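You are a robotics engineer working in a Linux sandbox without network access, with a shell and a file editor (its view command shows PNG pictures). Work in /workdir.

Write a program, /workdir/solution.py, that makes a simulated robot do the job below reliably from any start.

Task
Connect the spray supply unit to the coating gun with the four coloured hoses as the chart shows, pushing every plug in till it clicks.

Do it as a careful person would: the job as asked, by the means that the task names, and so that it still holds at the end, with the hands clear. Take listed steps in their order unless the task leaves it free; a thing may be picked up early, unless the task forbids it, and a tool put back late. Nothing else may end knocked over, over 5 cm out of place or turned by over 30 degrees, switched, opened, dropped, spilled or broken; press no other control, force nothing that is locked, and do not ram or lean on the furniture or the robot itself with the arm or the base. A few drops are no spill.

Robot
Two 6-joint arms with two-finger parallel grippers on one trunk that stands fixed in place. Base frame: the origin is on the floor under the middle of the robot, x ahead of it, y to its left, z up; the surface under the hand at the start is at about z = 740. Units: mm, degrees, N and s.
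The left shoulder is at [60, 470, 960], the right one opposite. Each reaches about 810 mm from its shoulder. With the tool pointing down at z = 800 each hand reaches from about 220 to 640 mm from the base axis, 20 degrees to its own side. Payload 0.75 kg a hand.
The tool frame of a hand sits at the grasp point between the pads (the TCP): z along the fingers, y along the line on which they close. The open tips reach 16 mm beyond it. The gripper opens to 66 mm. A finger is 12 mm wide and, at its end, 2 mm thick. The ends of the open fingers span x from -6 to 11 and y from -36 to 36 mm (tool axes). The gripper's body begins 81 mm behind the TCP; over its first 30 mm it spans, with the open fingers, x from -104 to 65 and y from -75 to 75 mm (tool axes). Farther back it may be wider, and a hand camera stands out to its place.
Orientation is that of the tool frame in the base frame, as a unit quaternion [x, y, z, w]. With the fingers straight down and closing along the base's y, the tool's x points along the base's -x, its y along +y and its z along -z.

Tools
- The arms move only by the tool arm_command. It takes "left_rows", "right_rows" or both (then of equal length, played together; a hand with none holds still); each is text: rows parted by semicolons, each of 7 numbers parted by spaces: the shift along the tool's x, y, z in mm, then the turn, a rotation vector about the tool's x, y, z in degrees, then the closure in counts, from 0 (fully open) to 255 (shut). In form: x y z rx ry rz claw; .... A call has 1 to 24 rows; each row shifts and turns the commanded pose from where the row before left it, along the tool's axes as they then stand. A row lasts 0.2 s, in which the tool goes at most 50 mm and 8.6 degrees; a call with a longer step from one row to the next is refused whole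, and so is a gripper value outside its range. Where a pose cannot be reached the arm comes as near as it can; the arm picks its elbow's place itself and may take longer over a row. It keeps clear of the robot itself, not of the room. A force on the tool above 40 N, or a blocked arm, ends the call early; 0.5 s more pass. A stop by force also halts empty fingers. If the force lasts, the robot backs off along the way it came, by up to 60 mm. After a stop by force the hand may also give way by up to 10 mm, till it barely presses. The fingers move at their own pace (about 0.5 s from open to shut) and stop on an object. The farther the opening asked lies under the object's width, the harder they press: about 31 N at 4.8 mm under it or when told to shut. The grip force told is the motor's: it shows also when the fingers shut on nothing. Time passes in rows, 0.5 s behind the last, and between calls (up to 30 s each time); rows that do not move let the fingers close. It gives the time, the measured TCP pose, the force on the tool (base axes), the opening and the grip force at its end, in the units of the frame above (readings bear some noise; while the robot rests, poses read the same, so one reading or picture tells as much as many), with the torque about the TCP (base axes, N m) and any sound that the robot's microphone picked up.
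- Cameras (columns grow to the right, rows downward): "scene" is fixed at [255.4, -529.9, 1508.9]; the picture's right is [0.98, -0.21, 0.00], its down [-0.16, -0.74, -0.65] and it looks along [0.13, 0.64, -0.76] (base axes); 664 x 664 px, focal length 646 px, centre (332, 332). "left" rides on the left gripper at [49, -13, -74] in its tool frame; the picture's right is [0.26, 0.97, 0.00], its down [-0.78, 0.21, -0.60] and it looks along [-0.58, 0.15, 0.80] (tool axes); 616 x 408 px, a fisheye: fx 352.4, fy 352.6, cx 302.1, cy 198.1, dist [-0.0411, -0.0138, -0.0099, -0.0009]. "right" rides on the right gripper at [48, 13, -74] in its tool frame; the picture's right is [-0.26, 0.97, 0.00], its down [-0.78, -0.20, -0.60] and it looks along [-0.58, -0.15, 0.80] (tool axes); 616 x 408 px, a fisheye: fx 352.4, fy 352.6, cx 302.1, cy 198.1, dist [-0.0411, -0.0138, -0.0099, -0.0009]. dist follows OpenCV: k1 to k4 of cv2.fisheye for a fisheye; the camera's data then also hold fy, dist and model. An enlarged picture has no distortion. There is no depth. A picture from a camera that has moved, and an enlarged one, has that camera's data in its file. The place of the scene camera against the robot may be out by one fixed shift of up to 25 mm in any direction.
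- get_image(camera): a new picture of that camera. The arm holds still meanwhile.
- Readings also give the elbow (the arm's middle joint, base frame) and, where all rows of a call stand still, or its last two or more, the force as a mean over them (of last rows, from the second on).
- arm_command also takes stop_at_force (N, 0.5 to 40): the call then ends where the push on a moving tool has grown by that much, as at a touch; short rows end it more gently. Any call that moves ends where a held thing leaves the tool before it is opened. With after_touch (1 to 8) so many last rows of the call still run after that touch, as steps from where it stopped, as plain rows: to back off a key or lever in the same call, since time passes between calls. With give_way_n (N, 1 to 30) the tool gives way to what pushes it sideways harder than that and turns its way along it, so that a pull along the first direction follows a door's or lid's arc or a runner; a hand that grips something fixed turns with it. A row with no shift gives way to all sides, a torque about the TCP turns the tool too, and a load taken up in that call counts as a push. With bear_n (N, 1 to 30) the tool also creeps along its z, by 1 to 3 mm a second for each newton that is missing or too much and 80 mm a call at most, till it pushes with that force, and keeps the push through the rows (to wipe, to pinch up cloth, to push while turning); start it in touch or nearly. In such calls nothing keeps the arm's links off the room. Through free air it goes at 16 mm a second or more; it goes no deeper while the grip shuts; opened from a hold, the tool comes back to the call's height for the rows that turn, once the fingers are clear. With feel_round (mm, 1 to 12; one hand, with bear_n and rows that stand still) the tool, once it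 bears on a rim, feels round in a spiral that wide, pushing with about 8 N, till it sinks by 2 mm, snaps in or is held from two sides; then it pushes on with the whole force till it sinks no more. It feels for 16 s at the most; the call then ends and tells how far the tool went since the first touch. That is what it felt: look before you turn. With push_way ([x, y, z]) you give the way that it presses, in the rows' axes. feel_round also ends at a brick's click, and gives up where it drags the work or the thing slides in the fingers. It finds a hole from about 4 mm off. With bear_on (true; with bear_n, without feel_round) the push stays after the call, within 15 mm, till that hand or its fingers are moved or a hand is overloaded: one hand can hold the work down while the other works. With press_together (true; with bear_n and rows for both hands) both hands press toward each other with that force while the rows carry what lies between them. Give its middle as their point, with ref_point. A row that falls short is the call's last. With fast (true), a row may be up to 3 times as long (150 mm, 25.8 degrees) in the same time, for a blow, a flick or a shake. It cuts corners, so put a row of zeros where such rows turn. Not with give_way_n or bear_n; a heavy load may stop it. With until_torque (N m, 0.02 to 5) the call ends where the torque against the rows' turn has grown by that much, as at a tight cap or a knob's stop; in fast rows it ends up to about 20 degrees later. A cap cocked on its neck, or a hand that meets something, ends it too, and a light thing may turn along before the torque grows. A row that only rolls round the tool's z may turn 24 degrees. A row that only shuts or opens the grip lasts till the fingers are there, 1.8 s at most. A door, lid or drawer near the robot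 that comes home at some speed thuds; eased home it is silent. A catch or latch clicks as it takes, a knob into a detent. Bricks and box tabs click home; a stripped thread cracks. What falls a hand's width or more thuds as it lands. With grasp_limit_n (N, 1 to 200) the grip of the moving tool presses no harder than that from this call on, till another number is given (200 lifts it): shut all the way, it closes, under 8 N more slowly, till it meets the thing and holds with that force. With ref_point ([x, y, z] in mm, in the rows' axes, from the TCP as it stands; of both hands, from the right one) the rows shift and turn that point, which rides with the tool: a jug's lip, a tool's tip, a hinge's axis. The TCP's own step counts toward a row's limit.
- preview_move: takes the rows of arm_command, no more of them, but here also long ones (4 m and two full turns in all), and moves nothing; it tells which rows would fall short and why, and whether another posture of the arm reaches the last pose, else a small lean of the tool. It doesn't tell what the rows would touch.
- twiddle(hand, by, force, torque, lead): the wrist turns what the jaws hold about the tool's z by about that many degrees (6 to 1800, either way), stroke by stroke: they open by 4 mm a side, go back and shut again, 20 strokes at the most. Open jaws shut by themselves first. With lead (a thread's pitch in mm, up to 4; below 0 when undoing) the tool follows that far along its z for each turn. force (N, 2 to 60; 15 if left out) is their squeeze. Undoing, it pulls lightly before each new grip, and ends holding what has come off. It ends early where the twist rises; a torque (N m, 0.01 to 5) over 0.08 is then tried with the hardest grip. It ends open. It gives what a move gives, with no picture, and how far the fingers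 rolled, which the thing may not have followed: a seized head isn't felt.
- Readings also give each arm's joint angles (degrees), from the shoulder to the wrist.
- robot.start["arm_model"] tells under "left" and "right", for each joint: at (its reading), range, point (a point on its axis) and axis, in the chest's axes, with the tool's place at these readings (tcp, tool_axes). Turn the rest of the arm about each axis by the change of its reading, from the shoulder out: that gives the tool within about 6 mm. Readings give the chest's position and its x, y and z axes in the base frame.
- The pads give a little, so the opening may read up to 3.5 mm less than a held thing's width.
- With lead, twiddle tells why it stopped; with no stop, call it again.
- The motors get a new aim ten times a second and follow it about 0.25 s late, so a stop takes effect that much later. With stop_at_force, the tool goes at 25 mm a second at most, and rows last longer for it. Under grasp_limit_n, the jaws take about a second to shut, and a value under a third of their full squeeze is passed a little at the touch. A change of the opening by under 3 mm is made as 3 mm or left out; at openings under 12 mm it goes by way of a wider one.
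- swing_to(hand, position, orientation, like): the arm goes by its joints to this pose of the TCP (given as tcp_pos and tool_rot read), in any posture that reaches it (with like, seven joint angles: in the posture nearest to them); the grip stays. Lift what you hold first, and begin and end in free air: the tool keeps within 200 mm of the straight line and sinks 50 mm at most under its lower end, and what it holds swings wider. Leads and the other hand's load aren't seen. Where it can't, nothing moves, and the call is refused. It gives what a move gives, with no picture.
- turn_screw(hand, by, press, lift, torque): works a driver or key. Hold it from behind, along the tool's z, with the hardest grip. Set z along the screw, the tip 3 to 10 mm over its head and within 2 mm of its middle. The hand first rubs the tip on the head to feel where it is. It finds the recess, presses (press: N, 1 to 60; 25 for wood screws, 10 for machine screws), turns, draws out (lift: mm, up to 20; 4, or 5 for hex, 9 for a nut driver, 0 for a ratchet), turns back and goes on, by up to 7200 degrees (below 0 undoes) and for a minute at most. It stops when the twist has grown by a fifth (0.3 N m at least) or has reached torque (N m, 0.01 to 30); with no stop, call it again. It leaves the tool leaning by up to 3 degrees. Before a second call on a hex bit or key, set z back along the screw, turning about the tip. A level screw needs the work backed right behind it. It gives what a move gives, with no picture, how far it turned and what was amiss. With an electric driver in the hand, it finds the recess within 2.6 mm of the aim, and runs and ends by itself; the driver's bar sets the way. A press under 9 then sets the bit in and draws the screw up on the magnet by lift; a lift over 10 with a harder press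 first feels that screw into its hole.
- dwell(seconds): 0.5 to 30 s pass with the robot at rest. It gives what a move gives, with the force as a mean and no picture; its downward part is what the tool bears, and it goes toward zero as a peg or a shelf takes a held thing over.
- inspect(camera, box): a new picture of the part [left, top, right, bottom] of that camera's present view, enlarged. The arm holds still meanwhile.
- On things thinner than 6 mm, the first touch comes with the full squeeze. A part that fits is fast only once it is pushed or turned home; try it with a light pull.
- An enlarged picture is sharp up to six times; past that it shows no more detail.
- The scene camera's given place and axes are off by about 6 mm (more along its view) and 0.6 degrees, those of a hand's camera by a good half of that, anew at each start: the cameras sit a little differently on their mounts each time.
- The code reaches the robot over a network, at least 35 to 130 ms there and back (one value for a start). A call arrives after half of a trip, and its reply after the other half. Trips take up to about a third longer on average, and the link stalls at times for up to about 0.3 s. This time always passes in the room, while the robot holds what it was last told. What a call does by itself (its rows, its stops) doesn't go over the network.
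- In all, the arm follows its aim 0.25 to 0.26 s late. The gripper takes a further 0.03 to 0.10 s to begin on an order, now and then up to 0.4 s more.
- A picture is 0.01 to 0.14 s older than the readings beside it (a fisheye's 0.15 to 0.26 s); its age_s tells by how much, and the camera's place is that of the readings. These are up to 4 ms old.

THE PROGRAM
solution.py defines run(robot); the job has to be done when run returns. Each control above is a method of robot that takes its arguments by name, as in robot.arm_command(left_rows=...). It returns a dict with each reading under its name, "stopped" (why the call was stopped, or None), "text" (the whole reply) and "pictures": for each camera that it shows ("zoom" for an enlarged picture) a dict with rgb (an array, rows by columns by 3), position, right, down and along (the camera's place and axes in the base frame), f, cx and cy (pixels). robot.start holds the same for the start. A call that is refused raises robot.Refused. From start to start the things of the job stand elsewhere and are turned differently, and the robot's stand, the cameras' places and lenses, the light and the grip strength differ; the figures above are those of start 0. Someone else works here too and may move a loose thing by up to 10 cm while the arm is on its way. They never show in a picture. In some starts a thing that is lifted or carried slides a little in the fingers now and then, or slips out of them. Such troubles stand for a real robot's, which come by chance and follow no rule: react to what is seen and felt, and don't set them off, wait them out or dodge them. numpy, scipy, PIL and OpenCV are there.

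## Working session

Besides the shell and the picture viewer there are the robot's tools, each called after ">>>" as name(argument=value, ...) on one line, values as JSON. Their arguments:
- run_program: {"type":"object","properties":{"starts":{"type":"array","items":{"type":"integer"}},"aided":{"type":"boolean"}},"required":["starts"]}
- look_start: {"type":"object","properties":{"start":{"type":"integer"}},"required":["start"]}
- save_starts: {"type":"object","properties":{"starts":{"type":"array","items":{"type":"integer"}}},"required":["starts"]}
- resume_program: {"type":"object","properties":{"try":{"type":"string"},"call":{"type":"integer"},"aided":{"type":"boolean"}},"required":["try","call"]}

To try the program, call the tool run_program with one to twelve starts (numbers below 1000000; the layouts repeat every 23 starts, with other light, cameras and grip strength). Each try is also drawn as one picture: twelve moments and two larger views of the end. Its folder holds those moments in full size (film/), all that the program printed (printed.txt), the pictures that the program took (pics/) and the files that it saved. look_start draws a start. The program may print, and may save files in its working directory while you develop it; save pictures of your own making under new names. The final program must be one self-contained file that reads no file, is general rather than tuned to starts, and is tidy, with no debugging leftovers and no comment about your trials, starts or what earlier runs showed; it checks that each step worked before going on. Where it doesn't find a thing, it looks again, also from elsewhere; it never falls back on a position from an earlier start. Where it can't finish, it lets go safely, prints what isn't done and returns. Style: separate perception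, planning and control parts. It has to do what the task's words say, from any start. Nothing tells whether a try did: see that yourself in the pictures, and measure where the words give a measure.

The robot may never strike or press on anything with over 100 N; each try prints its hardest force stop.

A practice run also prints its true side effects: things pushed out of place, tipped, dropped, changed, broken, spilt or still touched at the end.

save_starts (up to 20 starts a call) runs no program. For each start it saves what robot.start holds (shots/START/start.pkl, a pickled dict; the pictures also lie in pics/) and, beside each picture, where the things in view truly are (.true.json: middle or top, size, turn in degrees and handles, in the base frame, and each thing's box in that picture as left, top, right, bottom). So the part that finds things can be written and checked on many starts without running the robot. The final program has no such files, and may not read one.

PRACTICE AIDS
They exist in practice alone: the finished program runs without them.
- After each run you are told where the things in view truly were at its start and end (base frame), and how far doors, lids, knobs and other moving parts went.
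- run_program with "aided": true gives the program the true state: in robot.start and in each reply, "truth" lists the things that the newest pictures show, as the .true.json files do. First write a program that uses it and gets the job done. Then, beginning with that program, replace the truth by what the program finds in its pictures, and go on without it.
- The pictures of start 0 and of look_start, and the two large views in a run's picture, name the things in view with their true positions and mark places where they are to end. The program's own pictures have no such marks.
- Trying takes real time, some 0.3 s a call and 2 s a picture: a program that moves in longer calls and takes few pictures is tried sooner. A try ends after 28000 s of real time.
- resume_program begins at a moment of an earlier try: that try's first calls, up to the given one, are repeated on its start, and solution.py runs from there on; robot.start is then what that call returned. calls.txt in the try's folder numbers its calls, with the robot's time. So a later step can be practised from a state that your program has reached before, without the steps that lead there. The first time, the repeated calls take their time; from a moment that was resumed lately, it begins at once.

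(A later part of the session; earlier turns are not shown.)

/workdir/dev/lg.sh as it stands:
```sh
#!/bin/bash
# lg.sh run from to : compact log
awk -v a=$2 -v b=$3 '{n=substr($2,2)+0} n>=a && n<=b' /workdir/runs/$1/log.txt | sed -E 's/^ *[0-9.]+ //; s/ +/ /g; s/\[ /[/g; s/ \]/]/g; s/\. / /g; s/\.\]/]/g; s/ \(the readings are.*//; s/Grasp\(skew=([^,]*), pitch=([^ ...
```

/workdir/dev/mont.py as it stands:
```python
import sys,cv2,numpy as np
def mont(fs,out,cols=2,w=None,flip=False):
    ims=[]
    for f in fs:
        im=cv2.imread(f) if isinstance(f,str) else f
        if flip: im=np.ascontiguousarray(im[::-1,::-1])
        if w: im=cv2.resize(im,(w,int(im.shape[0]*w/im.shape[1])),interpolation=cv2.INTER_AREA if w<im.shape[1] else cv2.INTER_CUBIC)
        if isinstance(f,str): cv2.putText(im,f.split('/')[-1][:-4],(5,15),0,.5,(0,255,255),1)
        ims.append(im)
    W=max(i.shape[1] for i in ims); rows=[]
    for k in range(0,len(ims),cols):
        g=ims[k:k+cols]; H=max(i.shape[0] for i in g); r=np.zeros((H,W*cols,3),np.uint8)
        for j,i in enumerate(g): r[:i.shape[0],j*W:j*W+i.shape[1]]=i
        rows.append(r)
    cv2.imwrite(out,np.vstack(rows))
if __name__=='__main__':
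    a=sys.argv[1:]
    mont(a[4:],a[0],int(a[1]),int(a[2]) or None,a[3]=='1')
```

>>> run_program(starts=[1012,1013,1014,1015,1016,1017,1018,1019,1020,1021,1022,1023])

```text
start 1012: the program ran to its end; ended at 725 s after 488 calls; force stops 6, the hardest at 40 N; side effects: none; picture: runs/038_start1012/film.png
truly, at the start (base frame, mm): blue spray hose middle [459.0, 17.0, 744.0]; blue hose plug middle [479.0, 273.0, 747.0], turned -5.0 degrees; blue hose plug middle [439.0, -240.0, 747.0], turned 176.0 degrees; yellow spray hose middle [299.0, 88.0, 744.0]; yellow hose plug middle [302.0, 345.0, 747.0], turned -1.0 degrees; yellow hose plug middle [296.0, -169.0, 747.0], turned 179.0 degrees; red spray hose middle [431.0, 92.0, 744.0]; red hose plug middle [444.0, 348.0, 747.0], turned 2.0 degrees; red hose plug middle [408.0, -164.0, 747.0], turned 177.0 degrees; white spray hose middle [401.0, 160.0, 746.0]; white hose plug middle [369.0, 415.0, 748.0], turned -178.0 degrees; white hose plug middle [468.0, -86.0, 748.0], turned 19.0 degrees
truly, at the end (base frame, mm): blue spray hose middle [369.0, 142.0, 754.0]; blue hose plug middle [400.0, 378.0, 748.0], turned -21.0 degrees; blue hose plug middle [493.0, -23.0, 789.0], turned -91.0 degrees; yellow spray hose middle [377.0, 155.0, 768.0]; yellow hose plug middle [494.0, 268.0, 790.0], turned -90.0 degrees; yellow hose plug middle [494.0, 69.0, 790.0], turned -89.0 degrees; red spray hose middle [383.0, 92.0, 767.0]; red hose plug middle [494.0, 222.0, 790.0], turned -89.0 degrees; red hose plug middle [494.0, -68.0, 790.0], turned -92.0 degrees; white spray hose middle [365.0, 91.0, 770.0]; white hose plug middle [494.0, 176.0, 790.0], turned 89.0 degrees; white hose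 plug middle [494.0, 23.0, 790.0], turned 90.0 degrees; basket top plate middle [402.0, -450.0, 752.0], turned -90.0 degrees; basket frame middle [492.0, -620.0, 788.0], turned -90.0 degrees; glass basket tube middle [422.0, -773.0, 787.0], turned -90.0 degrees; tube draining board middle [452.0, -825.0, 751.0], turned -90.0 degrees
red hose to socket 3 of the supply unit: the socket was not seen
blue hose to socket 1 of the supply unit: the socket was not seen
blue hose to socket 1 of the supply unit: the socket was not seen
blue hose to socket 1 of the supply unit: the socket was not seen
blue hose to socket 1 of the supply unit: the socket was not seen
blue hose to socket 1 of the supply unit: the socket was not seen
CUT
real 1617 s from 20:42:47, sim 725 s, 488 calls {'arm_command': array([280. , 987.2]), 'get_image': array([ 61. , 157.7]), 'inspect': array([ 91. , 215.8]), 'preview_move': array([26. , 34.3]), 'swing_to': array([30. , 37.7])}

start 1013: the program ran to its end; ended at 493 s after 315 calls; force stops 7, the hardest at 40 N; side effects: none; picture: runs/038_start1013/film.png
truly, at the start (base frame, mm): blue spray hose middle [452.0, -99.0, 744.0]; blue hose plug middle [433.0, 157.0, 747.0], turned 4.0 degrees; blue hose plug middle [471.0, -355.0, 747.0], turned -175.0 degrees; yellow spray hose middle [298.0, 50.0, 744.0]; yellow hose plug middle [294.0, 307.0, 747.0], turned 1.0 degrees; yellow hose plug middle [301.0, -206.0, 747.0], turned -179.0 degrees; red spray hose middle [469.0, 6.0, 744.0]; red hose plug middle [458.0, 262.0, 747.0], turned 2.0 degrees; red hose plug middle [481.0, -251.0, 747.0], turned -177.0 degrees; white spray hose middle [353.0, -9.0, 744.0]; white hose plug middle [343.0, 248.0, 747.0], turned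 2.0 degrees; white hose plug middle [363.0, -265.0, 747.0], turned -178.0 degrees
truly, at the end (base frame, mm): blue spray hose middle [391.0, 48.0, 766.0]; blue hose plug middle [494.0, 213.0, 790.0], turned -88.0 degrees; blue hose plug middle [494.0, -123.0, 790.0], turned -90.0 degrees; yellow spray hose middle [371.0, 46.0, 766.0]; yellow hose plug middle [494.0, 168.0, 790.0], turned -89.0 degrees; yellow hose plug middle [494.0, -31.0, 790.0], turned -89.0 degrees; red spray hose middle [385.0, -2.0, 766.0]; red hose plug middle [494.0, 122.0, 790.0], turned -90.0 degrees; red hose plug middle [494.0, -168.0, 790.0], turned -92.0 degrees; white spray hose middle [364.0, -5.0, 767.0]; white hose plug middle [494.0, 76.0, 789.0], turned -90.0 degrees; white hose plug middle [494.0, -77.0, 790.0], turned -89.0 degrees; basket top plate middle [402.0, -550.0, 752.0], turned -90.0 degrees; brass basket nut middle [512.0, -525.0, 746.0], turned 90.0 degrees; brass basket nut middle [512.0, -470.0, 746.0], turned 90.0 degrees; brass basket nut middle [512.0, -580.0, 746.0], turned 90.0 degrees
real 1092 s from 20:42:47, sim 493 s, 315 calls {'arm_command': array([178. , 595.8]), 'get_image': array([ 43. , 118.9]), 'inspect': array([ 56. , 168.5]), 'preview_move': array([18. , 25.2]), 'swing_to': array([20. , 25.3])}

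start 1014: the program ran to its end; ended at 522 s after 343 calls; force stops 4, the hardest at 40 N; side effects: none; picture: runs/038_start1014/film.png
truly, at the start (base frame, mm): blue spray hose middle [400.0, 44.0, 746.0]; blue hose plug middle [404.0, 300.0, 747.0], turned 0.0 degrees; blue hose plug middle [413.0, -213.0, 747.0], turned -172.0 degrees; yellow spray hose middle [253.0, 8.0, 744.0]; yellow hose plug middle [261.0, 265.0, 747.0], turned -2.0 degrees; yellow hose plug middle [246.0, -248.0, 747.0], turned 178.0 degrees; red spray hose middle [425.0, -63.0, 744.0]; red hose plug middle [375.0, 188.0, 747.0], turned 9.0 degrees; red hose plug middle [482.0, -314.0, 747.0], turned -164.0 degrees; white spray hose middle [288.0, 138.0, 744.0]; white hose plug middle [295.0, 395.0, 747.0], turned -1.0 degrees; white hose plug middle [282.0, -119.0, 747.0], turned 179.0 degrees; hose chart middle [679.0, 51.0, 885.0], turned -90.0 degrees; brass basket nut middle [462.0, -420.0, 746.0], turned 90.0 degrees
truly, at the end (base frame, mm): blue spray hose middle [341.0, 96.0, 770.0]; blue hose plug middle [444.0, 264.0, 790.0], turned 91.0 degrees; blue hose plug middle [444.0, -72.0, 790.0], turned 88.0 degrees; yellow spray hose middle [325.0, 87.0, 767.0]; yellow hose plug middle [444.0, 217.0, 790.0], turned -89.0 degrees; yellow hose plug middle [443.0, 18.0, 789.0], turned -87.0 degrees; red spray hose middle [332.0, 38.0, 766.0]; red hose plug middle [444.0, 172.0, 790.0], turned -90.0 degrees; red hose plug middle [444.0, -119.0, 790.0], turned -90.0 degrees; white spray hose middle [315.0, 56.0, 767.0]; white hose plug middle [444.0, 126.0, 790.0], turned -91.0 degrees; white hose plug middle [444.0, -27.0, 790.0], turned -90.0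 degrees; basket top plate middle [352.0, -500.0, 752.0], turned -90.0 degrees; brass basket nut middle [462.0, -530.0, 746.0], turned 90.0 degrees; brass basket nut middle [462.0, -475.0, 746.0], turned 90.0 degrees; brass basket nut middle [462.0, -420.0, 746.0], turned 90.0 degrees
white hose to socket 4 of the supply unit: the left arm did not get to its place
real 1109 s from 20:42:47, sim 522 s, 343 calls {'arm_command': array([199. , 625.9]), 'get_image': array([ 43. , 120.9]), 'inspect': array([ 56. , 159.3]), 'preview_move': array([20. , 22.6]), 'swing_to': array([25., 29.])}

start 1015: the program ran to its end; ended at 470 s after 303 calls; force stops 6, the hardest at 40 N; side effects: none; picture: runs/038_start1015/film.png
truly, at the start (base frame, mm): blue spray hose middle [353.0, 1.0, 747.0]; blue hose plug middle [385.0, 256.0, 748.0], turned -7.0 degrees; blue hose plug middle [344.0, -256.0, 748.0], turned -177.0 degrees; yellow spray hose middle [351.0, 8.0, 746.0]; yellow hose plug middle [292.0, 257.0, 747.0], turned 10.0 degrees; yellow hose plug middle [425.0, -237.0, 748.0], turned -163.0 degrees; red spray hose middle [459.0, 102.0, 744.0]; red hose plug middle [406.0, 353.0, 747.0], turned 12.0 degrees; red hose plug middle [512.0, -149.0, 747.0], turned -168.0 degrees; white spray hose middle [358.0, 72.0, 746.0]; white hose plug middle [334.0, 328.0, 747.0], turned 6.0 degrees; white hose plug middle [361.0, -183.0, 748.0], turned 175.0 degrees
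truly, at the end (base frame, mm): blue spray hose middle [392.0, 139.0, 772.0]; blue hose plug middle [494.0, 314.0, 790.0], turned -89.0 degrees; blue hose plug middle [494.0, -22.0, 790.0], turned -91.0 degrees; yellow spray hose middle [372.0, 149.0, 765.0]; yellow hose plug middle [494.0, 268.0, 790.0], turned -90.0 degrees; yellow hose plug middle [494.0, 69.0, 790.0], turned -89.0 degrees; red spray hose middle [388.0, 100.0, 766.0]; red hose plug middle [494.0, 222.0, 790.0], turned -90.0 degrees; red hose plug middle [494.0, -68.0, 789.0], turned -91.0 degrees; white spray hose middle [365.0, 94.0, 765.0]; white hose plug middle [494.0, 176.0, 790.0], turned -91.0 degrees; white hose plug middle [493.0, 23.0, 789.0], turned -87.0 degrees; basket top plate middle [402.0, -450.0, 752.0], turned -90.0 degrees; basket frame middle [492.0, -620.0, 788.0], turned -90.0 degrees; brass basket nut middle [512.0, -480.0, 746.0], turned 90.0 degrees; brass basket nut middle [512.0, -425.0, 746.0], turned 90.0 degrees
red hose to socket 4 of the gun unit: the plug lies badly in the fingers
real 1110 s from 20:42:47, sim 470 s, 303 calls {'arm_command': array([171. , 623.7]), 'get_image': array([ 41. , 122.4]), 'inspect': array([ 57. , 162.6]), 'preview_move': array([16., 22.]), 'swing_to': array([18., 27.])}

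start 1016: the program ran to its end; ended at 515 s after 324 calls; force stops 7, the hardest at 40 N; side effects: none; picture: runs/038_start1016/film.png
truly, at the start (base frame, mm): blue spray hose middle [484.0, 143.0, 748.0]; blue hose plug middle [447.0, 396.0, 748.0], turned -164.0 degrees; blue hose plug middle [493.0, -114.0, 747.0], turned -2.0 degrees; yellow spray hose middle [301.0, 146.0, 744.0]; yellow hose plug middle [306.0, 402.0, 747.0], turned -1.0 degrees; yellow hose plug middle [297.0, -111.0, 747.0], turned 179.0 degrees; red spray hose middle [402.0, 58.0, 744.0]; red hose plug middle [413.0, 315.0, 747.0], turned -2.0 degrees; red hose plug middle [391.0, -198.0, 747.0], turned 178.0 degrees; white spray hose middle [450.0, 237.0, 744.0]; white hose plug middle [482.0, 492.0, 747.0], turned -7.0 degrees; white hose plug middle [432.0, -19.0, 747.0], turned -179.0 degrees; hose chart middle [718.0, 225.0, 885.0], turned -97.0 degrees
truly, at the end (base frame, mm): blue spray hose middle [386.0, 194.0, 771.0]; blue hose plug middle [493.0, 363.0, 790.0], turned -88.0 degrees; blue hose plug middle [494.0, 28.0, 790.0], turned -91.0 degrees; yellow spray hose middle [380.0, 212.0, 768.0]; yellow hose plug middle [493.0, 318.0, 790.0], turned -90.0 degrees; yellow hose plug middle [494.0, 118.0, 790.0], turned -88.0 degrees; red spray hose middle [381.0, 139.0, 766.0]; red hose plug middle [494.0, 272.0, 790.0], turned -90.0 degrees; red hose plug middle [494.0, -18.0, 790.0], turned -91.0 degrees; white spray hose middle [366.0, 157.0, 766.0]; white hose plug middle [493.0, 226.0, 790.0], turned -90.0 degrees; white hose plug middle [493.0, 72.0, 790.0], turned -88.0 degrees; basket top plate middle [402.0, -400.0, 752.0], turned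 -90.0 degrees; basket frame middle [492.0, -570.0, 788.0], turned -90.0 degrees; glass basket tube middle [422.0, -723.0, 787.0], turned -90.0 degrees; brass basket nut middle [512.0, -430.0, 746.0], turned 90.0 degrees
real 1132 s from 20:44:02, sim 515 s, 324 calls {'arm_command': array([184., 655.]), 'get_image': array([ 44. , 123.3]), 'inspect': array([ 57. , 147.6]), 'preview_move': array([18. , 21.8]), 'swing_to': array([21. , 27.8])}

start 1017: the program ran to its end; ended at 557 s after 351 calls; force stops 8, the hardest at 40 N; side effects: none; picture: runs/038_start1017/film.png
truly, at the start (base frame, mm): blue spray hose middle [334.0, 65.0, 744.0]; blue hose plug middle [355.0, 321.0, 747.0], turned -1.0 degrees; blue hose plug middle [289.0, -187.0, 747.0], turned 167.0 degrees; yellow spray hose middle [240.0, 134.0, 744.0]; yellow hose plug middle [244.0, 391.0, 747.0], turned -1.0 degrees; yellow hose plug middle [236.0, -123.0, 747.0], turned 179.0 degrees; red spray hose middle [410.0, 226.0, 747.0]; red hose plug middle [446.0, 480.0, 748.0], turned 1.0 degrees; red hose plug middle [338.0, -21.0, 748.0], turned 168.0 degrees; white spray hose middle [412.0, 143.0, 744.0]; white hose plug middle [399.0, 399.0, 747.0], turned 3.0 degrees; white hose plug middle [426.0, -113.0, 747.0], turned -177.0 degrees; brass basket nut middle [462.0, -320.0, 746.0], turned 90.0 degrees; hose chart middle [694.0, 102.0, 885.0], turned -99.0 degrees
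truly, at the end (base frame, mm): blue spray hose middle [340.0, 187.0, 765.0]; blue hose plug middle [443.0, 363.0, 790.0], turned -87.0 degrees; blue hose plug middle [443.0, 27.0, 790.0], turned -90.0 degrees; yellow spray hose middle [317.0, 210.0, 765.0]; yellow hose plug middle [444.0, 318.0, 790.0], turned -89.0 degrees; yellow hose plug middle [444.0, 119.0, 790.0], turned -90.0 degrees; red spray hose middle [357.0, 165.0, 769.0]; red hose plug middle [443.0, 273.0, 790.0], turned -93.0 degrees; red hose plug middle [444.0, -18.0, 790.0], turned 88.0 degrees; white spray hose middle [314.0, 154.0, 768.0]; white hose plug middle [444.0, 226.0, 790.0], turned -90.0 degrees; white hose plug middle [444.0, 73.0, 790.0], turned -90.0 degrees; basket top plate middle [352.0, -400.0, 752.0], turned -90.0 degrees; basket frame middle [442.0, -570.0, 788.0], turned -90.0 degrees; glass basket tube middle [372.0, -723.0, 787.0], turned -90.0 degrees; brass basket nut middle [462.0, -430.0, 746.0], turned 90.0 degrees
real 1191 s from 20:43:23, sim 557 s, 351 calls {'arm_command': array([205. , 668.6]), 'get_image': array([ 45. , 130.7]), 'inspect': array([ 60. , 163.7]), 'preview_move': array([19. , 23.9]), 'swing_to': array([22. , 28.7])}

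start 1018: the program ran to its end; ended at 504 s after 322 calls; force stops 10, the hardest at 40 N; side effects: none; picture: runs/038_start1018/film.png
truly, at the start (base frame, mm): blue spray hose middle [412.0, 41.0, 744.0]; blue hose plug middle [393.0, 297.0, 747.0], turned 4.0 degrees; blue hose plug middle [431.0, -215.0, 747.0], turned -176.0 degrees; yellow spray hose middle [228.0, 93.0, 744.0]; yellow hose plug middle [227.0, 350.0, 747.0], turned 0.0 degrees; yellow hose plug middle [229.0, -164.0, 747.0], turned -180.0 degrees; red spray hose middle [379.0, 172.0, 744.0]; red hose plug middle [373.0, 429.0, 747.0], turned 1.0 degrees; red hose plug middle [384.0, -85.0, 747.0], turned -179.0 degrees; white spray hose middle [270.0, 158.0, 744.0]; white hose plug middle [265.0, 415.0, 747.0], turned 1.0 degrees; white hose plug middle [275.0, -99.0, 747.0], turned -179.0 degrees; hose chart middle [691.0, 194.0, 885.0], turned -87.0 degrees
truly, at the end (base frame, mm): blue spray hose middle [338.0, 144.0, 764.0]; blue hose plug middle [443.0, 313.0, 790.0], turned -87.0 degrees; blue hose plug middle [443.0, -22.0, 790.0], turned -92.0 degrees; yellow spray hose middle [326.0, 150.0, 769.0]; yellow hose plug middle [444.0, 268.0, 790.0], turned -91.0 degrees; yellow hose plug middle [443.0, 68.0, 789.0], turned -87.0 degrees; red spray hose middle [337.0, 97.0, 766.0]; red hose plug middle [443.0, 222.0, 790.0], turned -88.0 degrees; red hose plug middle [444.0, -69.0, 790.0], turned -91.0 degrees; white spray hose middle [315.0, 109.0, 766.0]; white hose plug middle [444.0, 176.0, 790.0], turned -90.0 degrees; white hose plug middle [443.0, 22.0, 790.0], turned -87.0 degrees; basket top plate middle [352.0, -450.0, 752.0], turned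 -90.0 degrees; basket frame middle [442.0, -620.0, 788.0], turned -90.0 degrees; brass basket nut middle [462.0, -480.0, 746.0], turned 90.0 degrees; brass basket nut middle [462.0, -425.0, 746.0], turned 90.0 degrees
real 1080 s from 20:44:02, sim 504 s, 322 calls {'arm_command': array([186. , 598.8]), 'get_image': array([ 43. , 121.8]), 'inspect': array([ 56. , 151.9]), 'preview_move': array([18. , 21.5]), 'swing_to': array([19. , 24.4])}

start 1019: the program ran to its end; ended at 504 s after 310 calls; force stops 5, the hardest at 40 N; side effects: none; picture: runs/038_start1019/film.png
truly, at the start (base frame, mm): blue spray hose middle [396.0, -4.0, 744.0]; blue hose plug middle [336.0, 245.0, 747.0], turned 13.0 degrees; blue hose plug middle [454.0, -254.0, 747.0], turned -168.0 degrees; yellow spray hose middle [246.0, 45.0, 744.0]; yellow hose plug middle [234.0, 301.0, 747.0], turned 3.0 degrees; yellow hose plug middle [258.0, -212.0, 747.0], turned -177.0 degrees; red spray hose middle [437.0, 102.0, 745.0]; red hose plug middle [430.0, 359.0, 747.0], turned 6.0 degrees; red hose plug middle [418.0, -153.0, 748.0], turned 171.0 degrees; white spray hose middle [304.0, 45.0, 744.0]; white hose plug middle [291.0, 301.0, 747.0], turned 3.0 degrees; white hose plug middle [316.0, -212.0, 747.0], turned -177.0 degrees; hose chart middle [717.0, 28.0, 885.0], turned -87.0 degrees
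truly, at the end (base frame, mm): blue spray hose middle [338.0, 94.0, 764.0]; blue hose plug middle [443.0, 263.0, 790.0], turned -87.0 degrees; blue hose plug middle [444.0, -73.0, 790.0], turned -90.0 degrees; yellow spray hose middle [327.0, 101.0, 766.0]; yellow hose plug middle [444.0, 218.0, 790.0], turned -91.0 degrees; yellow hose plug middle [444.0, 19.0, 790.0], turned -89.0 degrees; red spray hose middle [340.0, 50.0, 763.0]; red hose plug middle [444.0, 172.0, 790.0], turned -89.0 degrees; red hose plug middle [443.0, -118.0, 790.0], turned -95.0 degrees; white spray hose middle [316.0, 58.0, 766.0]; white hose plug middle [444.0, 126.0, 790.0], turned -90.0 degrees; white hose plug middle [444.0, -27.0, 790.0], turned -90.0 degrees; basket top plate middle [352.0, -500.0, 752.0], turned -90.0 degrees; brass basket nut middle [462.0, -475.0, 746.0], turned 90.0 degrees; brass basket nut middle [462.0, -530.0, 746.0], turned 90.0 degrees; brass basket nut middle [462.0, -420.0, 746.0], turned 90.0 degrees
real 1062 s from 20:43:21, sim 504 s, 310 calls {'arm_command': array([177. , 586.3]), 'get_image': array([ 43. , 118.7]), 'inspect': array([ 54. , 150.5]), 'preview_move': array([18. , 25.5]), 'swing_to': array([18. , 24.4])}

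start 1020: the program ran to its end; ended at 525 s after 340 calls; force stops 5, the hardest at 40 N; side effects: none; picture: runs/038_start1020/film.png
truly, at the start (base frame, mm): blue spray hose middle [320.0, -45.0, 744.0]; blue hose plug middle [313.0, 211.0, 747.0], turned 4.0 degrees; blue hose plug middle [321.0, -302.0, 747.0], turned -179.0 degrees; yellow spray hose middle [294.0, 122.0, 744.0]; yellow hose plug middle [297.0, 379.0, 747.0], turned 0.0 degrees; yellow hose plug middle [297.0, -135.0, 747.0], turned -178.0 degrees; red spray hose middle [489.0, 28.0, 744.0]; red hose plug middle [474.0, 285.0, 747.0], turned 3.0 degrees; red hose plug middle [503.0, -228.0, 747.0], turned -177.0 degrees; white spray hose middle [357.0, 40.0, 744.0]; white hose plug middle [329.0, 292.0, 747.0], turned 1.0 degrees; white hose plug middle [446.0, -197.0, 747.0], turned -148.0 degrees; brass basket nut middle [512.0, -420.0, 746.0], turned 90.0 degrees
truly, at the end (base frame, mm): blue spray hose middle [389.0, 100.0, 770.0]; blue hose plug middle [494.0, 264.0, 790.0], turned -90.0 degrees; blue hose plug middle [494.0, -73.0, 790.0], turned -90.0 degrees; yellow spray hose middle [370.0, 95.0, 767.0]; yellow hose plug middle [494.0, 218.0, 790.0], turned -89.0 degrees; yellow hose plug middle [494.0, 19.0, 789.0], turned -88.0 degrees; red spray hose middle [384.0, 42.0, 766.0]; red hose plug middle [494.0, 172.0, 790.0], turned -90.0 degrees; red hose plug middle [494.0, -119.0, 790.0], turned -90.0 degrees; white spray hose middle [364.0, 49.0, 769.0]; white hose plug middle [494.0, 126.0, 790.0], turned -90.0 degrees; white hose plug middle [494.0, -27.0, 790.0], turned -89.0 degrees; basket top plate middle [402.0, -500.0, 752.0],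 turned -90.0 degrees; brass basket nut middle [512.0, -475.0, 746.0], turned 90.0 degrees; brass basket nut middle [512.0, -530.0, 746.0], turned 90.0 degrees; brass basket nut middle [512.0, -420.0, 746.0], turned 90.0 degrees
real 1142 s from 20:43:21, sim 525 s, 340 calls {'arm_command': array([194. , 624.8]), 'get_image': array([ 43. , 126.1]), 'inspect': array([ 60., 169.]), 'preview_move': array([21., 26.]), 'swing_to': array([22. , 27.1])}

start 1021: the program ran to its end; ended at 523 s after 327 calls; force stops 7, the hardest at 40 N; side effects: none; picture: runs/038_start1021/film.png
truly, at the start (base frame, mm): blue spray hose middle [410.0, 154.0, 744.0]; blue hose plug middle [402.0, 409.0, 747.0], turned -1.0 degrees; blue hose plug middle [442.0, -101.0, 747.0], turned -172.0 degrees; yellow spray hose middle [242.0, -1.0, 744.0]; yellow hose plug middle [236.0, 256.0, 747.0], turned 1.0 degrees; yellow hose plug middle [248.0, -257.0, 747.0], turned -179.0 degrees; red spray hose middle [384.0, 81.0, 744.0]; red hose plug middle [387.0, 338.0, 747.0], turned 0.0 degrees; red hose plug middle [366.0, -174.0, 747.0], turned 172.0 degrees; white spray hose middle [292.0, 96.0, 744.0]; white hose plug middle [308.0, 352.0, 747.0], turned -4.0 degrees; white hose plug middle [277.0, -161.0, 747.0], turned 176.0 degrees; hose chart middle [687.0, 83.0, 885.0], turned -99.0 degrees; brass basket nut middle [462.0, -420.0, 746.0], turned 90.0 degrees
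truly, at the end (base frame, mm): blue spray hose middle [342.0, 101.0, 765.0]; blue hose plug middle [444.0, 264.0, 790.0], turned -89.0 degrees; blue hose plug middle [444.0, -73.0, 790.0], turned -90.0 degrees; yellow spray hose middle [320.0, 95.0, 766.0]; yellow hose plug middle [444.0, 217.0, 790.0], turned -89.0 degrees; yellow hose plug middle [444.0, 19.0, 790.0], turned -89.0 degrees; red spray hose middle [337.0, 47.0, 765.0]; red hose plug middle [443.0, 172.0, 790.0], turned -90.0 degrees; red hose plug middle [444.0, -119.0, 790.0], turned -91.0 degrees; white spray hose middle [314.0, 46.0, 769.0]; white hose plug middle [443.0, 126.0, 790.0], turned -91.0 degrees; white hose plug middle [444.0, -27.0, 790.0], turned -89.0 degrees; basket top plate middle [352.0, -500.0, 752.0], turned -90.0 degrees; brass basket nut middle [462.0, -475.0, 746.0], turned 90.0 degrees; brass basket nut middle [462.0, -530.0, 746.0], turned 90.0 degrees; brass basket nut middle [462.0, -420.0, 746.0], turned 90.0 degrees
blue hose to socket 3 of the gun unit: the plug lies badly in the fingers
real 1111 s from 20:44:01, sim 523 s, 327 calls {'arm_command': array([189. , 629.1]), 'get_image': array([ 41. , 117.5]), 'inspect': array([ 57., 152.]), 'swing_to': array([21. , 26.3]), 'preview_move': array([19. , 27.5])}

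start 1022: the program ran to its end; ended at 554 s after 361 calls; force stops 8, the hardest at 40 N; side effects: none; picture: runs/038_start1022/film.png
truly, at the start (base frame, mm): blue spray hose middle [413.0, 298.0, 745.0]; blue hose plug middle [355.0, 548.0, 747.0], turned 10.0 degrees; blue hose plug middle [484.0, 51.0, 747.0], turned -162.0 degrees; yellow spray hose middle [304.0, 84.0, 744.0]; yellow hose plug middle [288.0, 340.0, 747.0], turned 4.0 degrees; yellow hose plug middle [321.0, -172.0, 747.0], turned -175.0 degrees; red spray hose middle [404.0, 154.0, 744.0]; red hose plug middle [470.0, 402.0, 747.0], turned -15.0 degrees; red hose plug middle [377.0, -100.0, 747.0], turned -175.0 degrees; white spray hose middle [319.0, 267.0, 744.0]; white hose plug middle [289.0, 522.0, 747.0], turned 7.0 degrees; white hose plug middle [341.0, 11.0, 747.0], turned -178.0 degrees
truly, at the end (base frame, mm): blue spray hose middle [388.0, 248.0, 769.0]; blue hose plug middle [493.0, 413.0, 790.0], turned -87.0 degrees; blue hose plug middle [494.0, 77.0, 790.0], turned -91.0 degrees; yellow spray hose middle [373.0, 237.0, 774.0]; yellow hose plug middle [491.0, 368.0, 790.0], turned 91.0 degrees; yellow hose plug middle [494.0, 169.0, 790.0], turned 90.0 degrees; red spray hose middle [382.0, 191.0, 766.0]; red hose plug middle [494.0, 322.0, 790.0], turned -90.0 degrees; red hose plug middle [493.0, 31.0, 789.0], turned -90.0 degrees; white spray hose middle [365.0, 211.0, 768.0]; white hose plug middle [494.0, 276.0, 790.0], turned -91.0 degrees; white hose plug middle [494.0, 123.0, 790.0], turned -89.0 degrees; basket frame middle [492.0, -520.0, 788.0], turned -90.0 degrees; basket top plate middle [402.0, -350.0, 752.0], turned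 -90.0 degrees; brass basket nut middle [512.0, -380.0, 746.0], turned 90.0 degrees; tube draining board middle [452.0, -725.0, 751.0], turned -90.0 degrees
red hose to socket 4 of the gun unit: the plug cannot be seen from close by
red hose to socket 3 of the supply unit: the plug lies badly in the fingers
real 1216 s from 20:43:20, sim 554 s, 361 calls {'arm_command': array([198. , 647.7]), 'get_image': array([ 48. , 139.9]), 'inspect': array([ 71. , 192.7]), 'preview_move': array([22. , 25.3]), 'swing_to': array([22. , 32.1])}

start 1023: the program ran to its end; ended at 514 s after 315 calls; force stops 13, the hardest at 40 N; side effects: none; picture: runs/038_start1023/film.png
truly, at the start (base frame, mm): blue spray hose middle [531.0, 51.0, 744.0]; blue hose plug middle [547.0, 308.0, 747.0], turned -3.0 degrees; blue hose plug middle [524.0, -206.0, 747.0], turned -178.0 degrees; yellow spray hose middle [343.0, 69.0, 744.0]; yellow hose plug middle [332.0, 326.0, 747.0], turned 3.0 degrees; yellow hose plug middle [354.0, -187.0, 747.0], turned -177.0 degrees; red spray hose middle [482.0, 194.0, 744.0]; red hose plug middle [526.0, 445.0, 747.0], turned -14.0 degrees; red hose plug middle [470.0, -62.0, 747.0], turned -179.0 degrees; white spray hose middle [432.0, 147.0, 744.0]; white hose plug middle [465.0, 402.0, 747.0], turned -7.0 degrees; white hose plug middle [400.0, -107.0, 747.0], turned 173.0 degrees
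truly, at the end (base frame, mm): blue spray hose middle [440.0, 140.0, 766.0]; blue hose plug middle [544.0, 314.0, 790.0], turned -90.0 degrees; blue hose plug middle [543.0, -23.0, 789.0], turned -89.0 degrees; yellow spray hose middle [419.0, 176.0, 765.0]; yellow hose plug middle [544.0, 268.0, 790.0], turned -90.0 degrees; yellow hose plug middle [544.0, 69.0, 790.0], turned -90.0 degrees; red spray hose middle [434.0, 94.0, 769.0]; red hose plug middle [543.0, 222.0, 790.0], turned -89.0 degrees; red hose plug middle [544.0, -69.0, 790.0], turned -90.0 degrees; white spray hose middle [415.0, 113.0, 770.0]; white hose plug middle [544.0, 176.0, 790.0], turned -91.0 degrees; white hose plug middle [544.0, 23.0, 790.0], turned -90.0 degrees; basket top plate middle [452.0, -450.0, 752.0], turned -90.0 degrees; basket frame middle [542.0, -620.0, 788.0], turned -90.0 degrees; brass basket nut middle [562.0, -480.0, 746.0], turned 90.0 degrees; brass basket nut middle [562.0, -425.0, 746.0], turned 90.0 degrees
real 1107 s from 20:44:03, sim 514 s, 315 calls {'arm_command': array([180. , 626.2]), 'get_image': array([ 42. , 123.9]), 'inspect': array([ 55. , 156.8]), 'preview_move': array([18., 22.]), 'swing_to': array([20. , 26.4])}
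```

```bash
cd /workdir && grep -n "PRINT\|CONNECT\|fit_ring\|PUSH" runs/038_start1012/log.txt | sed -n '18,70p' | cut -c1-150
```

```text
51: 49.2 #32   fit_ring v32 [498.7  27.1 794.6] guess [503.8  26.6 790.5] sup 0.77
52: 49.2 #32   fit_ring v32 [496.6 -17.9 792.7] guess [499.  -18.4 790.5] sup 0.75
53: 49.2 #32   fit_ring v32 [493.1 -62.6 791.8] guess [494.4 -62.8 790.5] sup 0.74
56: 52.5 #34   fit_ring v34 [497.4  72.1 791.6] guess [504.   74.3 787.5] sup 0.77
57: 52.5 #34   fit_ring v34 [496.3  27.2 792.4] guess [504.   27.3 787.5] sup 0.77
58: 52.5 #34   fit_ring v34 [497.2 -17.8 792.1] guess [504.  -19.7 788.5] sup 0.76
59: 52.5 #34   fit_ring v34 [497.9 -62.8 791.8] guess [504.  -66.7 788.5] sup 0.75
62: 56.5 #36   fit_ring v36 [503.4  66.  794.1] guess [503.4  66.3 793.5] sup 0.74
63: 56.5 #36   fit_ring v36 [503.3  20.3 794.4] guess [503.4  21.3 793.5] sup 0.77
64: 56.5 #36   fit_ring v36 [502.7 -25.6 795.4] guess [503.4 -24.7 794.5] sup 0.78
65: 56.5 #36   fit_ring v36 [502.1 -70.9 796.3] guess [503.4 -69.7 794.5] sup 0.78
68: 61.4 #38   fit_ring v38 [497.7  67.8 793.4] guess [504.   67.4 790.5] sup 0.78
69: 61.4 #38   fit_ring v38 [498.4  23.  793. ] guess [504.   21.4 790.5] sup 0.72
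70: 61.4 #38   fit_ring v38 [497.9 -21.7 793.2] guess [504.  -24.6 790.5] sup 0.78
71: 61.4 #38   fit_ring v38 [498.2 -66.7 793. ] guess [504.  -70.6 790.5] sup 0.74
103: 91.6 #57 CONNECT yellow hose to socket 2 of the supply unit 1 PRESHIFT
123:122.5 #77 CONNECT yellow hose to socket 1 of the gun unit 1 
145:152.6 #98   fit_ring v98 [500.6  66.5 791.9] guess [504.   67.5 790.5] sup 0.81
148:154.3 #100   PUSH socket [500.6  66.5 791.9] sup 0.00 vs bench [-3.4 -1.   1.4] roll -5 grip [-3.4  0.2  9.4] [ 0.5 22.  -0.2]
156:162.5 #106 CONNECT yellow hose to socket 2 of the supply unit 2 
179:190.6 #128   fit_ring v128 [499.6 265.2 792.9] guess [503.9 266.1 789.5] sup 0.77
182:192.4 #130   PUSH socket [499.6 265.2 792.9] sup 0.00 vs bench [-4.4 -0.9  2.4] roll -0 grip [-1.5  0.1  9.5] [-0.5 22.9  0.2]
202:219.3 #146 CONNECT white hose to socket 2 of the gun unit 1 
225:254.6 #168 CONNECT white hose to socket 2 of the gun unit 2 
249:287.4 #190   fit_ring v190 [499.9  20.6 791.8] guess [504.   21.5 790.5] sup 0.76
252:289.3 #192   PUSH socket [500.   20.7 792.6] sup 0.72 vs bench [-4.  -0.8  2.1] roll -15 grip [-4.   0.1 12.4] [ 0.1 27.5 -0.1]
260:297.3 #198 CONNECT white hose to socket 4 of the supply unit 1 
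282:324.7 #219   fit_ring v219 [498.8 172.9 792.1] guess [503.9 174.1 790.5] sup 0.79
285:326.6 #221   PUSH socket [499.3 173.1 792.8] sup 0.82 vs bench [-4.7 -1.   2.3] roll -0 grip [-3.8  0.1 10.9] [-0.3 24.5  0.2]
301:352.3 #235 CONNECT red hose to socket 4 of the gun unit 1 
322:381.1 #253   fit_ring v253 [500.5 -70.3 792. ] guess [504.  -69.5 789.5] sup 0.75
325:382.8 #255   PUSH socket [500.5 -70.1 792.3] sup 0.71 vs bench [-3.5  0.3  1.8] roll 5 grip [-3.1 -0.4 11.4] [ 0.1 22.1 -0. ]
332:391.2 #261 CONNECT red hose to socket 3 of the supply unit 1 
364:434.6 #291 PRINT red hose to socket 3 of the supply unit: the socket was not seen
365:434.6 #291 CONNECT red hose to socket 3 of the supply unit 2 
387:463.9 #312   fit_ring v312 [499.9 219.4 792.5] guess [503.9 221.1 790.5] sup 0.78
390:465.8 #314   PUSH socket [499.9 219.4 792.5] sup 0.00 vs bench [-4.1 -0.7  2. ] roll 0 grip [-1.9  0.1  9.6] [ 0.1 22.2 -0. ]
405:488.5 #328 CONNECT blue hose to socket 3 of the gun unit 1 
422:514.4 #343   fit_ring v343 [500.3 -24.5 792.8] guess [504.  -24.5 790.5] sup 0.80
425:516.0 #345   PUSH socket [500.2 -24.4 792.5] sup 0.77 vs bench [-3.8  0.1  2. ] roll 15 grip [-3.2 -0.4 10.3] [ 0.3 21.9 -0.1]
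433:526.0 #352 CONNECT blue hose to socket 1 of the supply unit 1 
462:564.7 #380 PRINT blue hose to socket 1 of the supply unit: the socket was not seen
463:564.7 #380 CONNECT blue hose to socket 1 of the supply unit 2 
490:604.4 #407 PRINT blue hose to socket 1 of the supply unit: the socket was not seen
491:604.4 #407 CONNECT blue hose to socket 1 of the supply unit 3 
519:644.7 #434 PRINT blue hose to socket 1 of the supply unit: the socket was not seen
520:644.7 #434 CONNECT blue hose to socket 1 of the supply unit 4 
548:683.6 #461 PRINT blue hose to socket 1 of the supply unit: the socket was not seen
549:683.6 #461 CONNECT blue hose to socket 1 of the supply unit 5 
577:725.0 #488 PRINT blue hose to socket 1 of the supply unit: the socket was not seen
578:725.0 #488 CONNECT blue hose to socket 1 of the supply unit 6 
```

```bash
cd /workdir && grep -n "PRINT\|CONNECT\|heard\|stand_out\| push" runs/038_start1022/log.txt | sed -E 's/ +/ /g' | cut -c1-130
```

```text
84: 79.6 #41 CONNECT yellow hose to socket 2 of the supply unit 1 
105:112.5 #62 CONNECT white hose to socket 4 of the supply unit 1 
129:143.2 #84 ['heard: snap'] None
130:143.2 #84 l push 17 off [-0.8 0.2 0.6] [ 0.2 -0.1 0.7] dq [ 1. 3. -4. -5. 6. 11.] F [ 3.3 -3.1 2. ] ['snap'] 
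133:147.1 #87 CONNECT white hose to socket 2 of the gun unit 1 
159:179.3 #110 ['heard: snap'] stopped in row 4 (left hand): the force on the tool passed its limit at 40 N (the readings are from
160:179.3 #110 l push 17 off [-0.5 -0.1 0.1] [-0.1 0.5 0.5] dq [-2. 4. -8. 8. 5. -4.] F [-0.7 -0.2 2.8] ['snap'] stopped in row 4 
175:201.9 #121 CONNECT yellow hose to socket 1 of the gun unit 1 
197:232.2 #141 ['heard: snap'] stopped in row 4 (left hand): the force on the tool passed its limit at 40 N (the readings are from
198:232.2 #141 l push 17 off [-1.1 -0.3 -0.2] [0.3 0.3 0.6] dq [ 1. 5. -8. 1. 9. 4.] F [ 2.2 -1.9 3.3] ['snap'] stopped in row 4 (
202:236.1 #144 CONNECT yellow hose to socket 2 of the supply unit 2 
228:269.4 #167 ['heard: snap'] stopped in row 4 (left hand): the force on the tool passed its limit at 40 N (the readings are from
229:269.4 #167 l push 17 off [-0.6 0.2 0.4] [-0.1 0.4 0.4] dq [-1. 3. -6. 10. 7. -7.] F [-2.7 0.6 2.4] ['snap'] stopped in row 4 (
242:289.0 #178 CONNECT blue hose to socket 3 of the gun unit 1 
268:325.0 #203 CONNECT blue hose to socket 3 of the gun unit 2 
290:352.1 #223 ['heard: snap'] stopped in row 3 (left hand): the force on the tool passed its limit at 40 N (the readings are from
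291:352.1 #223 l push 17 off [-1. 0.3 -0.2] [-0.2 0.3 0.3] dq [-2. 3. -4. 5. 2. -2.] F [ 8.3 -5.9 0. ] ['snap'] stopped in row 3 (
295:356.6 #226 CONNECT red hose to socket 4 of the gun unit 1 
297:356.6 #227 PRINT red hose to socket 4 of the gun unit: the plug cannot be seen from close by
298:356.6 #227 CONNECT red hose to socket 4 of the gun unit 2 
323:398.6 #250 r push 6 off [-7.5 0.8 -1.6] [-0.1 0.4 0.3] dq [ 1. 2. 0. 6. 2. -5.] F [ 9.7 11.7 -1.8] [] 
325:399.8 #251 r push 17 off [-5.1 0.3 -0.9] [-0.5 0.2 0.1] dq [ 3. -0. 2. -10. 3. 10.] F [-5.5 -6.4 -0.9] [] stopped in row 4 (ri
326:401.1 #252 ['heard: snap'] stopped in row 4 (right hand): the force on the tool passed its limit at 40 N (the readings are fro
327:401.1 #252 r push 20 off [-0.2 -0.4 1. ] [ 0.2 0.6 -0.8] dq [-1. 2. -5. -3. 5. 12.] F [ 8.9 7.1 -1.4] ['snap'] stopped in row 
331:405.0 #255 CONNECT red hose to socket 3 of the supply unit 1 
355:440.1 #279 PRINT red hose to socket 3 of the supply unit: the plug lies badly in the fingers
356:440.1 #279 CONNECT red hose to socket 3 of the supply unit 2 
380:472.7 #301 ['heard: snap'] stopped in row 4 (left hand): the force on the tool passed its limit at 40 N (the readings are from
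381:472.7 #301 l push 17 off [-0.7 0.2 0. ] [-0.1 0.6 0.2] dq [ -2. 4. -7. 16. 7. -15.] F [-2.4 0.7 0.5] ['snap'] stopped in row 4
387:479.0 #306 CONNECT blue hose to socket 1 of the supply unit 1 
410:509.0 #327 ['heard: snap'] stopped in row 5 (left hand): the force on the tool passed its limit at 40 N (the readings are from
411:509.0 #327 l push 17 off [ 0.3 -0.2 1.8] [-0.4 -0.1 0.2] dq [ -2. 1. -4. 15. 1. -13.] F [-0.6 -0.1 0.5] ['snap'] stopped in ro
419:514.8 #333 stand_out blue 2.5
423:514.8 #334 stand_out yellow 4.9
427:514.8 #335 stand_out red 2.2
431:514.8 #336 stand_out white 2.1
436:522.1 #339 stand_out blue 2.5
440:522.1 #340 stand_out yellow 5.2
444:522.1 #341 stand_out red 2.1
448:522.1 #342 stand_out white nan
453:529.3 #345 stand_out blue nan
457:529.3 #346 stand_out yellow 4.1
461:529.3 #347 stand_out red 1.3
465:529.3 #348 stand_out white 1.6
470:535.8 #351 stand_out blue 2.1
474:535.8 #352 stand_out yellow 4.5
478:535.8 #353 stand_out red 1.6
482:535.8 #354 stand_out white 2.1
487:544.1 #357 stand_out blue -0.1
491:544.1 #358 stand_out yellow -0.0
495:544.1 #359 stand_out red 0.3
499:544.1 #360 stand_out white -0.2
```

```bash
cd /workdir && W=170 dev/lg.sh 038_start1022 255 292 | grep -v "anchor\|spot"; echo; W=190 dev/lg.sh 038_start1012 366 376
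```

```text
#255 CONNECT red hose to socket 3 of the supply unit 1 
#256 r move [270 -500 990] [0 -0 0] err [-0.4 -1.8 3.7] [-0.5 -1 -0.5] F [3.1 0.9 -8.5] open 25.9
#257 l move [322.1 363.5 961.1] [0 -18 0] err [-0.6 -4.4 -4.7] [0 0.3 -0.1] F [-11.3 4.9 -2.5] open 65.9
#258 found v258 red [476.5 432.8 748.5] head 58 match 0.95 
#259 plan left G(-20,30,-10,-3,28) cost 6.9 True 0
#260 l move [441.1 392.6 836.2] [30 -10 0] err [-5.2 1.2 -3.4] [0.2 0.9 -0.3] F [1.8 -0.5 5.8] open 65.9
#261 found v261 red [476.1 433.3 748.5] head 57 match 0.95 
#262 fit_plug v262 red [474.3 431.7 753.1] head 55.6 tilt -0.3 moved [-1.8 -1.5 4.6] inhand [-66.3 13.3 68.2] pitch -9.1 sup 0.90 match 0.91 
#263 plan left G(-20,38,0,-7,28) cost 5.8 True 116
#264 l move [450.5 411.7 790.6] [35.6 38 0] err [2 0 0.9] [-0 -0.4 0.2] F [-9.5 1.3 6.8] open 27.8
#265 fit_plug v265 red [473.7 431 751.2] head 55.3 tilt -0.2 moved [-0.6 -0.7 -1.9] inhand [2.9 3.9 49.5] pitch 35.9 sup 0.89 match 0.56 
#266 l move [458.8 417.5 774.5] [35.3 38 0] err [-2 -1.6 -0.1] [-0.1 0.2 -0.3] F [-12.4 1 9.5] open 27.5
#267 l move [458.8 417.5 774.5] [35.3 38 0] err [-1.3 -0.6 -1.2] [0.3 0.1 -0.4] F [-12.1 3.2 9.1] open 27.5
#268 l move [467.9 423.9 760.3] [35.3 38 0] err [-2.3 -1.5 0.1] [0.2 0 -0.6] F [-14.8 -1.1 12.1] open 27.3
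#269 l move [467.9 423.9 760.3] [35.3 38 0] err [-1.5 0.2 -0.1] [0 0.2 -0.4] F [-18.9 1.8 10.5] open 27.3
#270 l grip 0 13.8
#271 l move [441.8 405.1 804.3] [35.9 37.9 -0.3] err [-3.8 5.4 -5.7] [0.1 0.7 1.1] F [10.6 -2.7 -11] open 13.8
#273 fit_plug v273 red [449.7 419.7 789.7] head 36.4 tilt -0.8 moved [5 4.1 -1.2] inhand [-6 0.3 17.8] pitch 38.1 sup 0.86 match 0.74 
#274 l move [437.3 410.2 800] [36.4 37.2 0.6] err [1.7 0.2 0.7] [0 -0.1 -0] F [-5.7 1.3 -3.2] open 13.8
#275 l move [393.6 386.8 784.4] [55.6 38 0] err [3.5 -1.3 2.7] [0 0 -0.2] F [-5.8 5.6 3.9] open 13.8
#276 l move [404 402.1 760.8] [55.6 38 0] err [0 -0.6 1.1] [0.1 -0.1 0.2] F [-0.7 -3 5.5] open 13.8
#277 l grip 28 27.8
#278 l move [379 366.1 816.3] [56.3 37.8 0.2] err [1.9 -1.6 0.4] [-0.4 -0 -0.1] F [-0.2 1.4 -10.9] open 27.8
#279 PRINT red hose to socket 3 of the supply unit: the plug lies badly in the fingers
#279 CONNECT red hose to socket 3 of the supply unit 2 
#280 l move [322.1 363.5 961.1] [0 -18 0] err [-0.4 0.9 -1.1] [0.1 -0 0.2] F [-10.9 2.4 -3] open 65.9
#281 found v281 red [413 417.2 748.4] head 58 match 0.95 
#282 plan left G(0,22,0,-3,28) cost 0.0 True 0
#283 l move [402.5 364.7 836.2] [60 -10 0] err [0.7 -0.7 1.2] [-0.1 0.2 -0.6] F [3.3 0.3 6.7] open 65.9
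#284 found v284 red [412.8 416.9 748.4] head 58 match 0.95 
#285 fit_plug v285 red [411.8 415.2 753] head 56.7 tilt -0.2 moved [-1.1 -1.7 4.5] inhand [-62.8 18.2 74.1] pitch -9.9 sup 0.86 match 0.91 
#286 plan left G(0,22,0,-3,28) cost 0.0 True 156
#287 l move [403 401.7 795.5] [56.7 22 0] err [2 -1.4 2.1] [-0.1 -0.5 -0] F [1.8 -1.5 7.1] open 27.8
#288 fit_plug v288 red [411.2 415.1 751.8] head 56.6 tilt -0.6 moved [-0.6 -0 -1.2] inhand [2.5 3.2 48.5] pitch 22.8 sup 0.91 match 0.91 
#289 l move [406.1 407.4 777.7] [56.6 22 0] err [0.3 1.1 -0.8] [-0.1 0.1 0.3] F [0.4 -1.9 6] open 27.8
#290 l move [409.8 413 761] [56.6 22 0] err [1.2 0.2 -0.5] [-0.2 -0 0] F [-9.1 2.2 6.3] open 27.8
#291 l grip 0 13.8
#292 l move [400.7 395.7 811.5] [56.7 22 -0.2] err [0.7 0.9 0.2] [0.2 -0.1 -0.1] F [11.5 -3.5 -10.4] open 13.8

#366 l move [451.8 324.4 803.2] [29.1 38 -0.1] err [-0.4 0 -10.3] [0.9 0.9 -0.4] F [11.4 -6.6 -12.3] open 13.9
#367 anchor moved [-0.2 -0.4 6]
#368 fit_plug v368 blue [463.3 330.1 790.8] head 26.2 tilt 7.6 moved [3.7 1.6 1.6] inhand [-5.8 -0.3 14.1] pitch 30.0 sup 0.72 match 0.00 
#369 l move [435.8 307 794.8] [2.1 32 -0.1] err [0.5 3.1 0.5] [0.6 -0.3 -0] F [11.1 -9.1 -9.8] open 13.9
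#370 fit_plug v370 blue [451.7 310.9 785.7] head -1.9 tilt 4.4 moved [2.8 0.2 -0.7] inhand [-7.7 -0.2 16.2] pitch 27.8 sup 0.76 match 0.00 
#371 l move [433.4 318.5 796.1] [3.9 29.8 -1] err [-0.3 1.1 -0.3] [0.1 0.1 -0.1] F [9 -7.1 -11.6] open 13.9
#372 fit_plug v372 blue [449.7 320.9 784.6] head -0.4 tilt 2.0 moved [1.8 0.6 -1.1] inhand [-8.8 0.3 18.1] pitch 27.8 sup 0.78 match 0.00 
#373 l move [431.6 293.8 797.2] [4.1 29.8 -1.1] err [-1.1 1.1 5.4] [0.1 -0.2 0.2] F [-9.5 9.8 4.4] open 13.9
#374 fit_plug v374 blue [446.1 296.4 791.1] head 2.7 tilt -1.6 moved [-1.2 0.3 -0.4] inhand [-7.6 0.7 17.8] pitch 31.6 sup 0.69 match 0.00 
#375 l move [430.5 294.9 802.6] [4.3 30 -1.1] err [0.2 -0 0.2] [-0 0 -0] F [3.5 -3 -4] open 13.9
#376 l move [401.6 361.2 784.4] [55 38 0] err [0 -0.1 0.8] [-0.6 0.1 0.2] F [1.9 -4.2 6.4] open 13.9
```

```bash
cd /workdir && W=150 dev/lg.sh 038_start1012 385 404 | grep "plan\|fit_plug\|move" | head -20; cd runs/038_start1012 && ls v2[78]*.jpg v3[6-9]*.jpg v40*.jpg | tr '\n' ' '; python ../../dev/mont.py /workdir/tmp/m.jpg 3 450 0 v370.jpg v372.jpg v374.jpg v397.jpg v399.jpg v401.jpg
```

```text
#386 fit_plug v386 blue [418.3 377.4 753.1] head 69.5 tilt 0.2 moved [-1.3 -2.6 4.7] inhand [-67.6 10.4 78.1] pitch -10.0 sup 0.86 match 0.91 
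#387 plan left G(0,22,0,-3,28) cost 0.0 True 0
#388 l move [412.7 362.4 795.7] [69.5 22 0] err [1.2 0.7 2.3] [0.1 -0.1 -0.1] F [2.4 -2.8 6] open 28.1
#389 fit_plug v389 blue [418.4 376.7 751.9] head 69.6 tilt -0.2 moved [0.1 -0.7 -1.2] inhand [4.4 1.7 48] pitch 22.4 sup 0.89 match 0.91 
#390 l move [415.1 368 777.8] [69.6 22 0] err [0.2 0.4 0.3] [0.2 -0.1 -0.1] F [3.2 -2.9 6.5] open 28.1
#391 l move [417.5 374.3 761.1] [69.6 22 0] err [0.2 -0.2 -0.6] [-0.1 0.1 -0.2] F [1.8 -2.7 6.2] open 28.1
#393 l move [410.3 355.2 811] [69.5 21.9 0.2] err [0.7 -0.2 -2.5] [-0.1 0.6 0.2] F [-0.6 1.9 -11.4] open 13.9
#395 fit_plug v395 blue [413.3 357.2 800.5] head 69.7 tilt -0.2 moved [0.2 0.2 0.3] inhand [0.7 -0.1 9.4] pitch 21.8 sup 0.78 match 0.29 
#396 l move [445 307.2 799] [0.1 23.8 -0] err [-2.7 2.3 -1.2] [0 0.6 0.2] F [-10.5 4.4 6.4] open 13.9
#397 fit_plug v397 blue [445.3 309.5 789] head 0.6 tilt 1.2 moved [-0.2 -0 0.1] inhand [0.9 -0.2 9.2] pitch 22.1 sup 0.73 match 0.28 
#398 l move [445.2 319.2 798.9] [-0.3 24.1 0.2] err [1 -0.2 3.1] [-0.1 -0.6 0.1] F [12.3 -8.6 -7.4] open 13.9
#399 fit_plug v399 blue [449.1 318.8 793.3] head 0.1 tilt 2.5 moved [-0 -0 0] inhand [0.9 -0.2 9.1] pitch 22.1 sup 0.79 match 0.28 
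#400 l move [445.2 295.2 798.8] [-0.4 24.1 0.2] err [-1 1.3 -1.4] [0.1 0.1 0.1] F [-11 7.6 3.6] open 13.9
#401 fit_plug v401 blue [447.4 296.5 788.7] head 0.1 tilt 1.9 moved [0 0 0] inhand [0.9 -0.2 9.1] pitch 22.1 sup 0.73 match 0.29 
#402 l move [444.2 296.5 797.5] [-0.3 24 0.3] err [0.7 0.5 0.6] [0.1 -0.1 0.1] F [3.5 -1 -2.3] open 13.9
#403 l move [383.6 383.1 789.2] [69.5 22 -0] err [1.3 -2.6 -0.4] [-0.1 0 -0.3] F [1.9 -3.2 6.4] open 13.9
#404 l move [387.5 393.6 761.4] [69.5 22 -0] err [0.6 -1.5 -0.5] [0.1 -0.4 -0.1] F [3 -3.8 6] open 13.9
v271.jpg v279.jpg v281.jpg v283.jpg v285.jpg v362.jpg v368.jpg v370.jpg v372.jpg v374.jpg v382.jpg v385.jpg v386.jpg v389.jpg v395.jpg v397.jpg v399.jpg v401.jpg v409.jpg 
```

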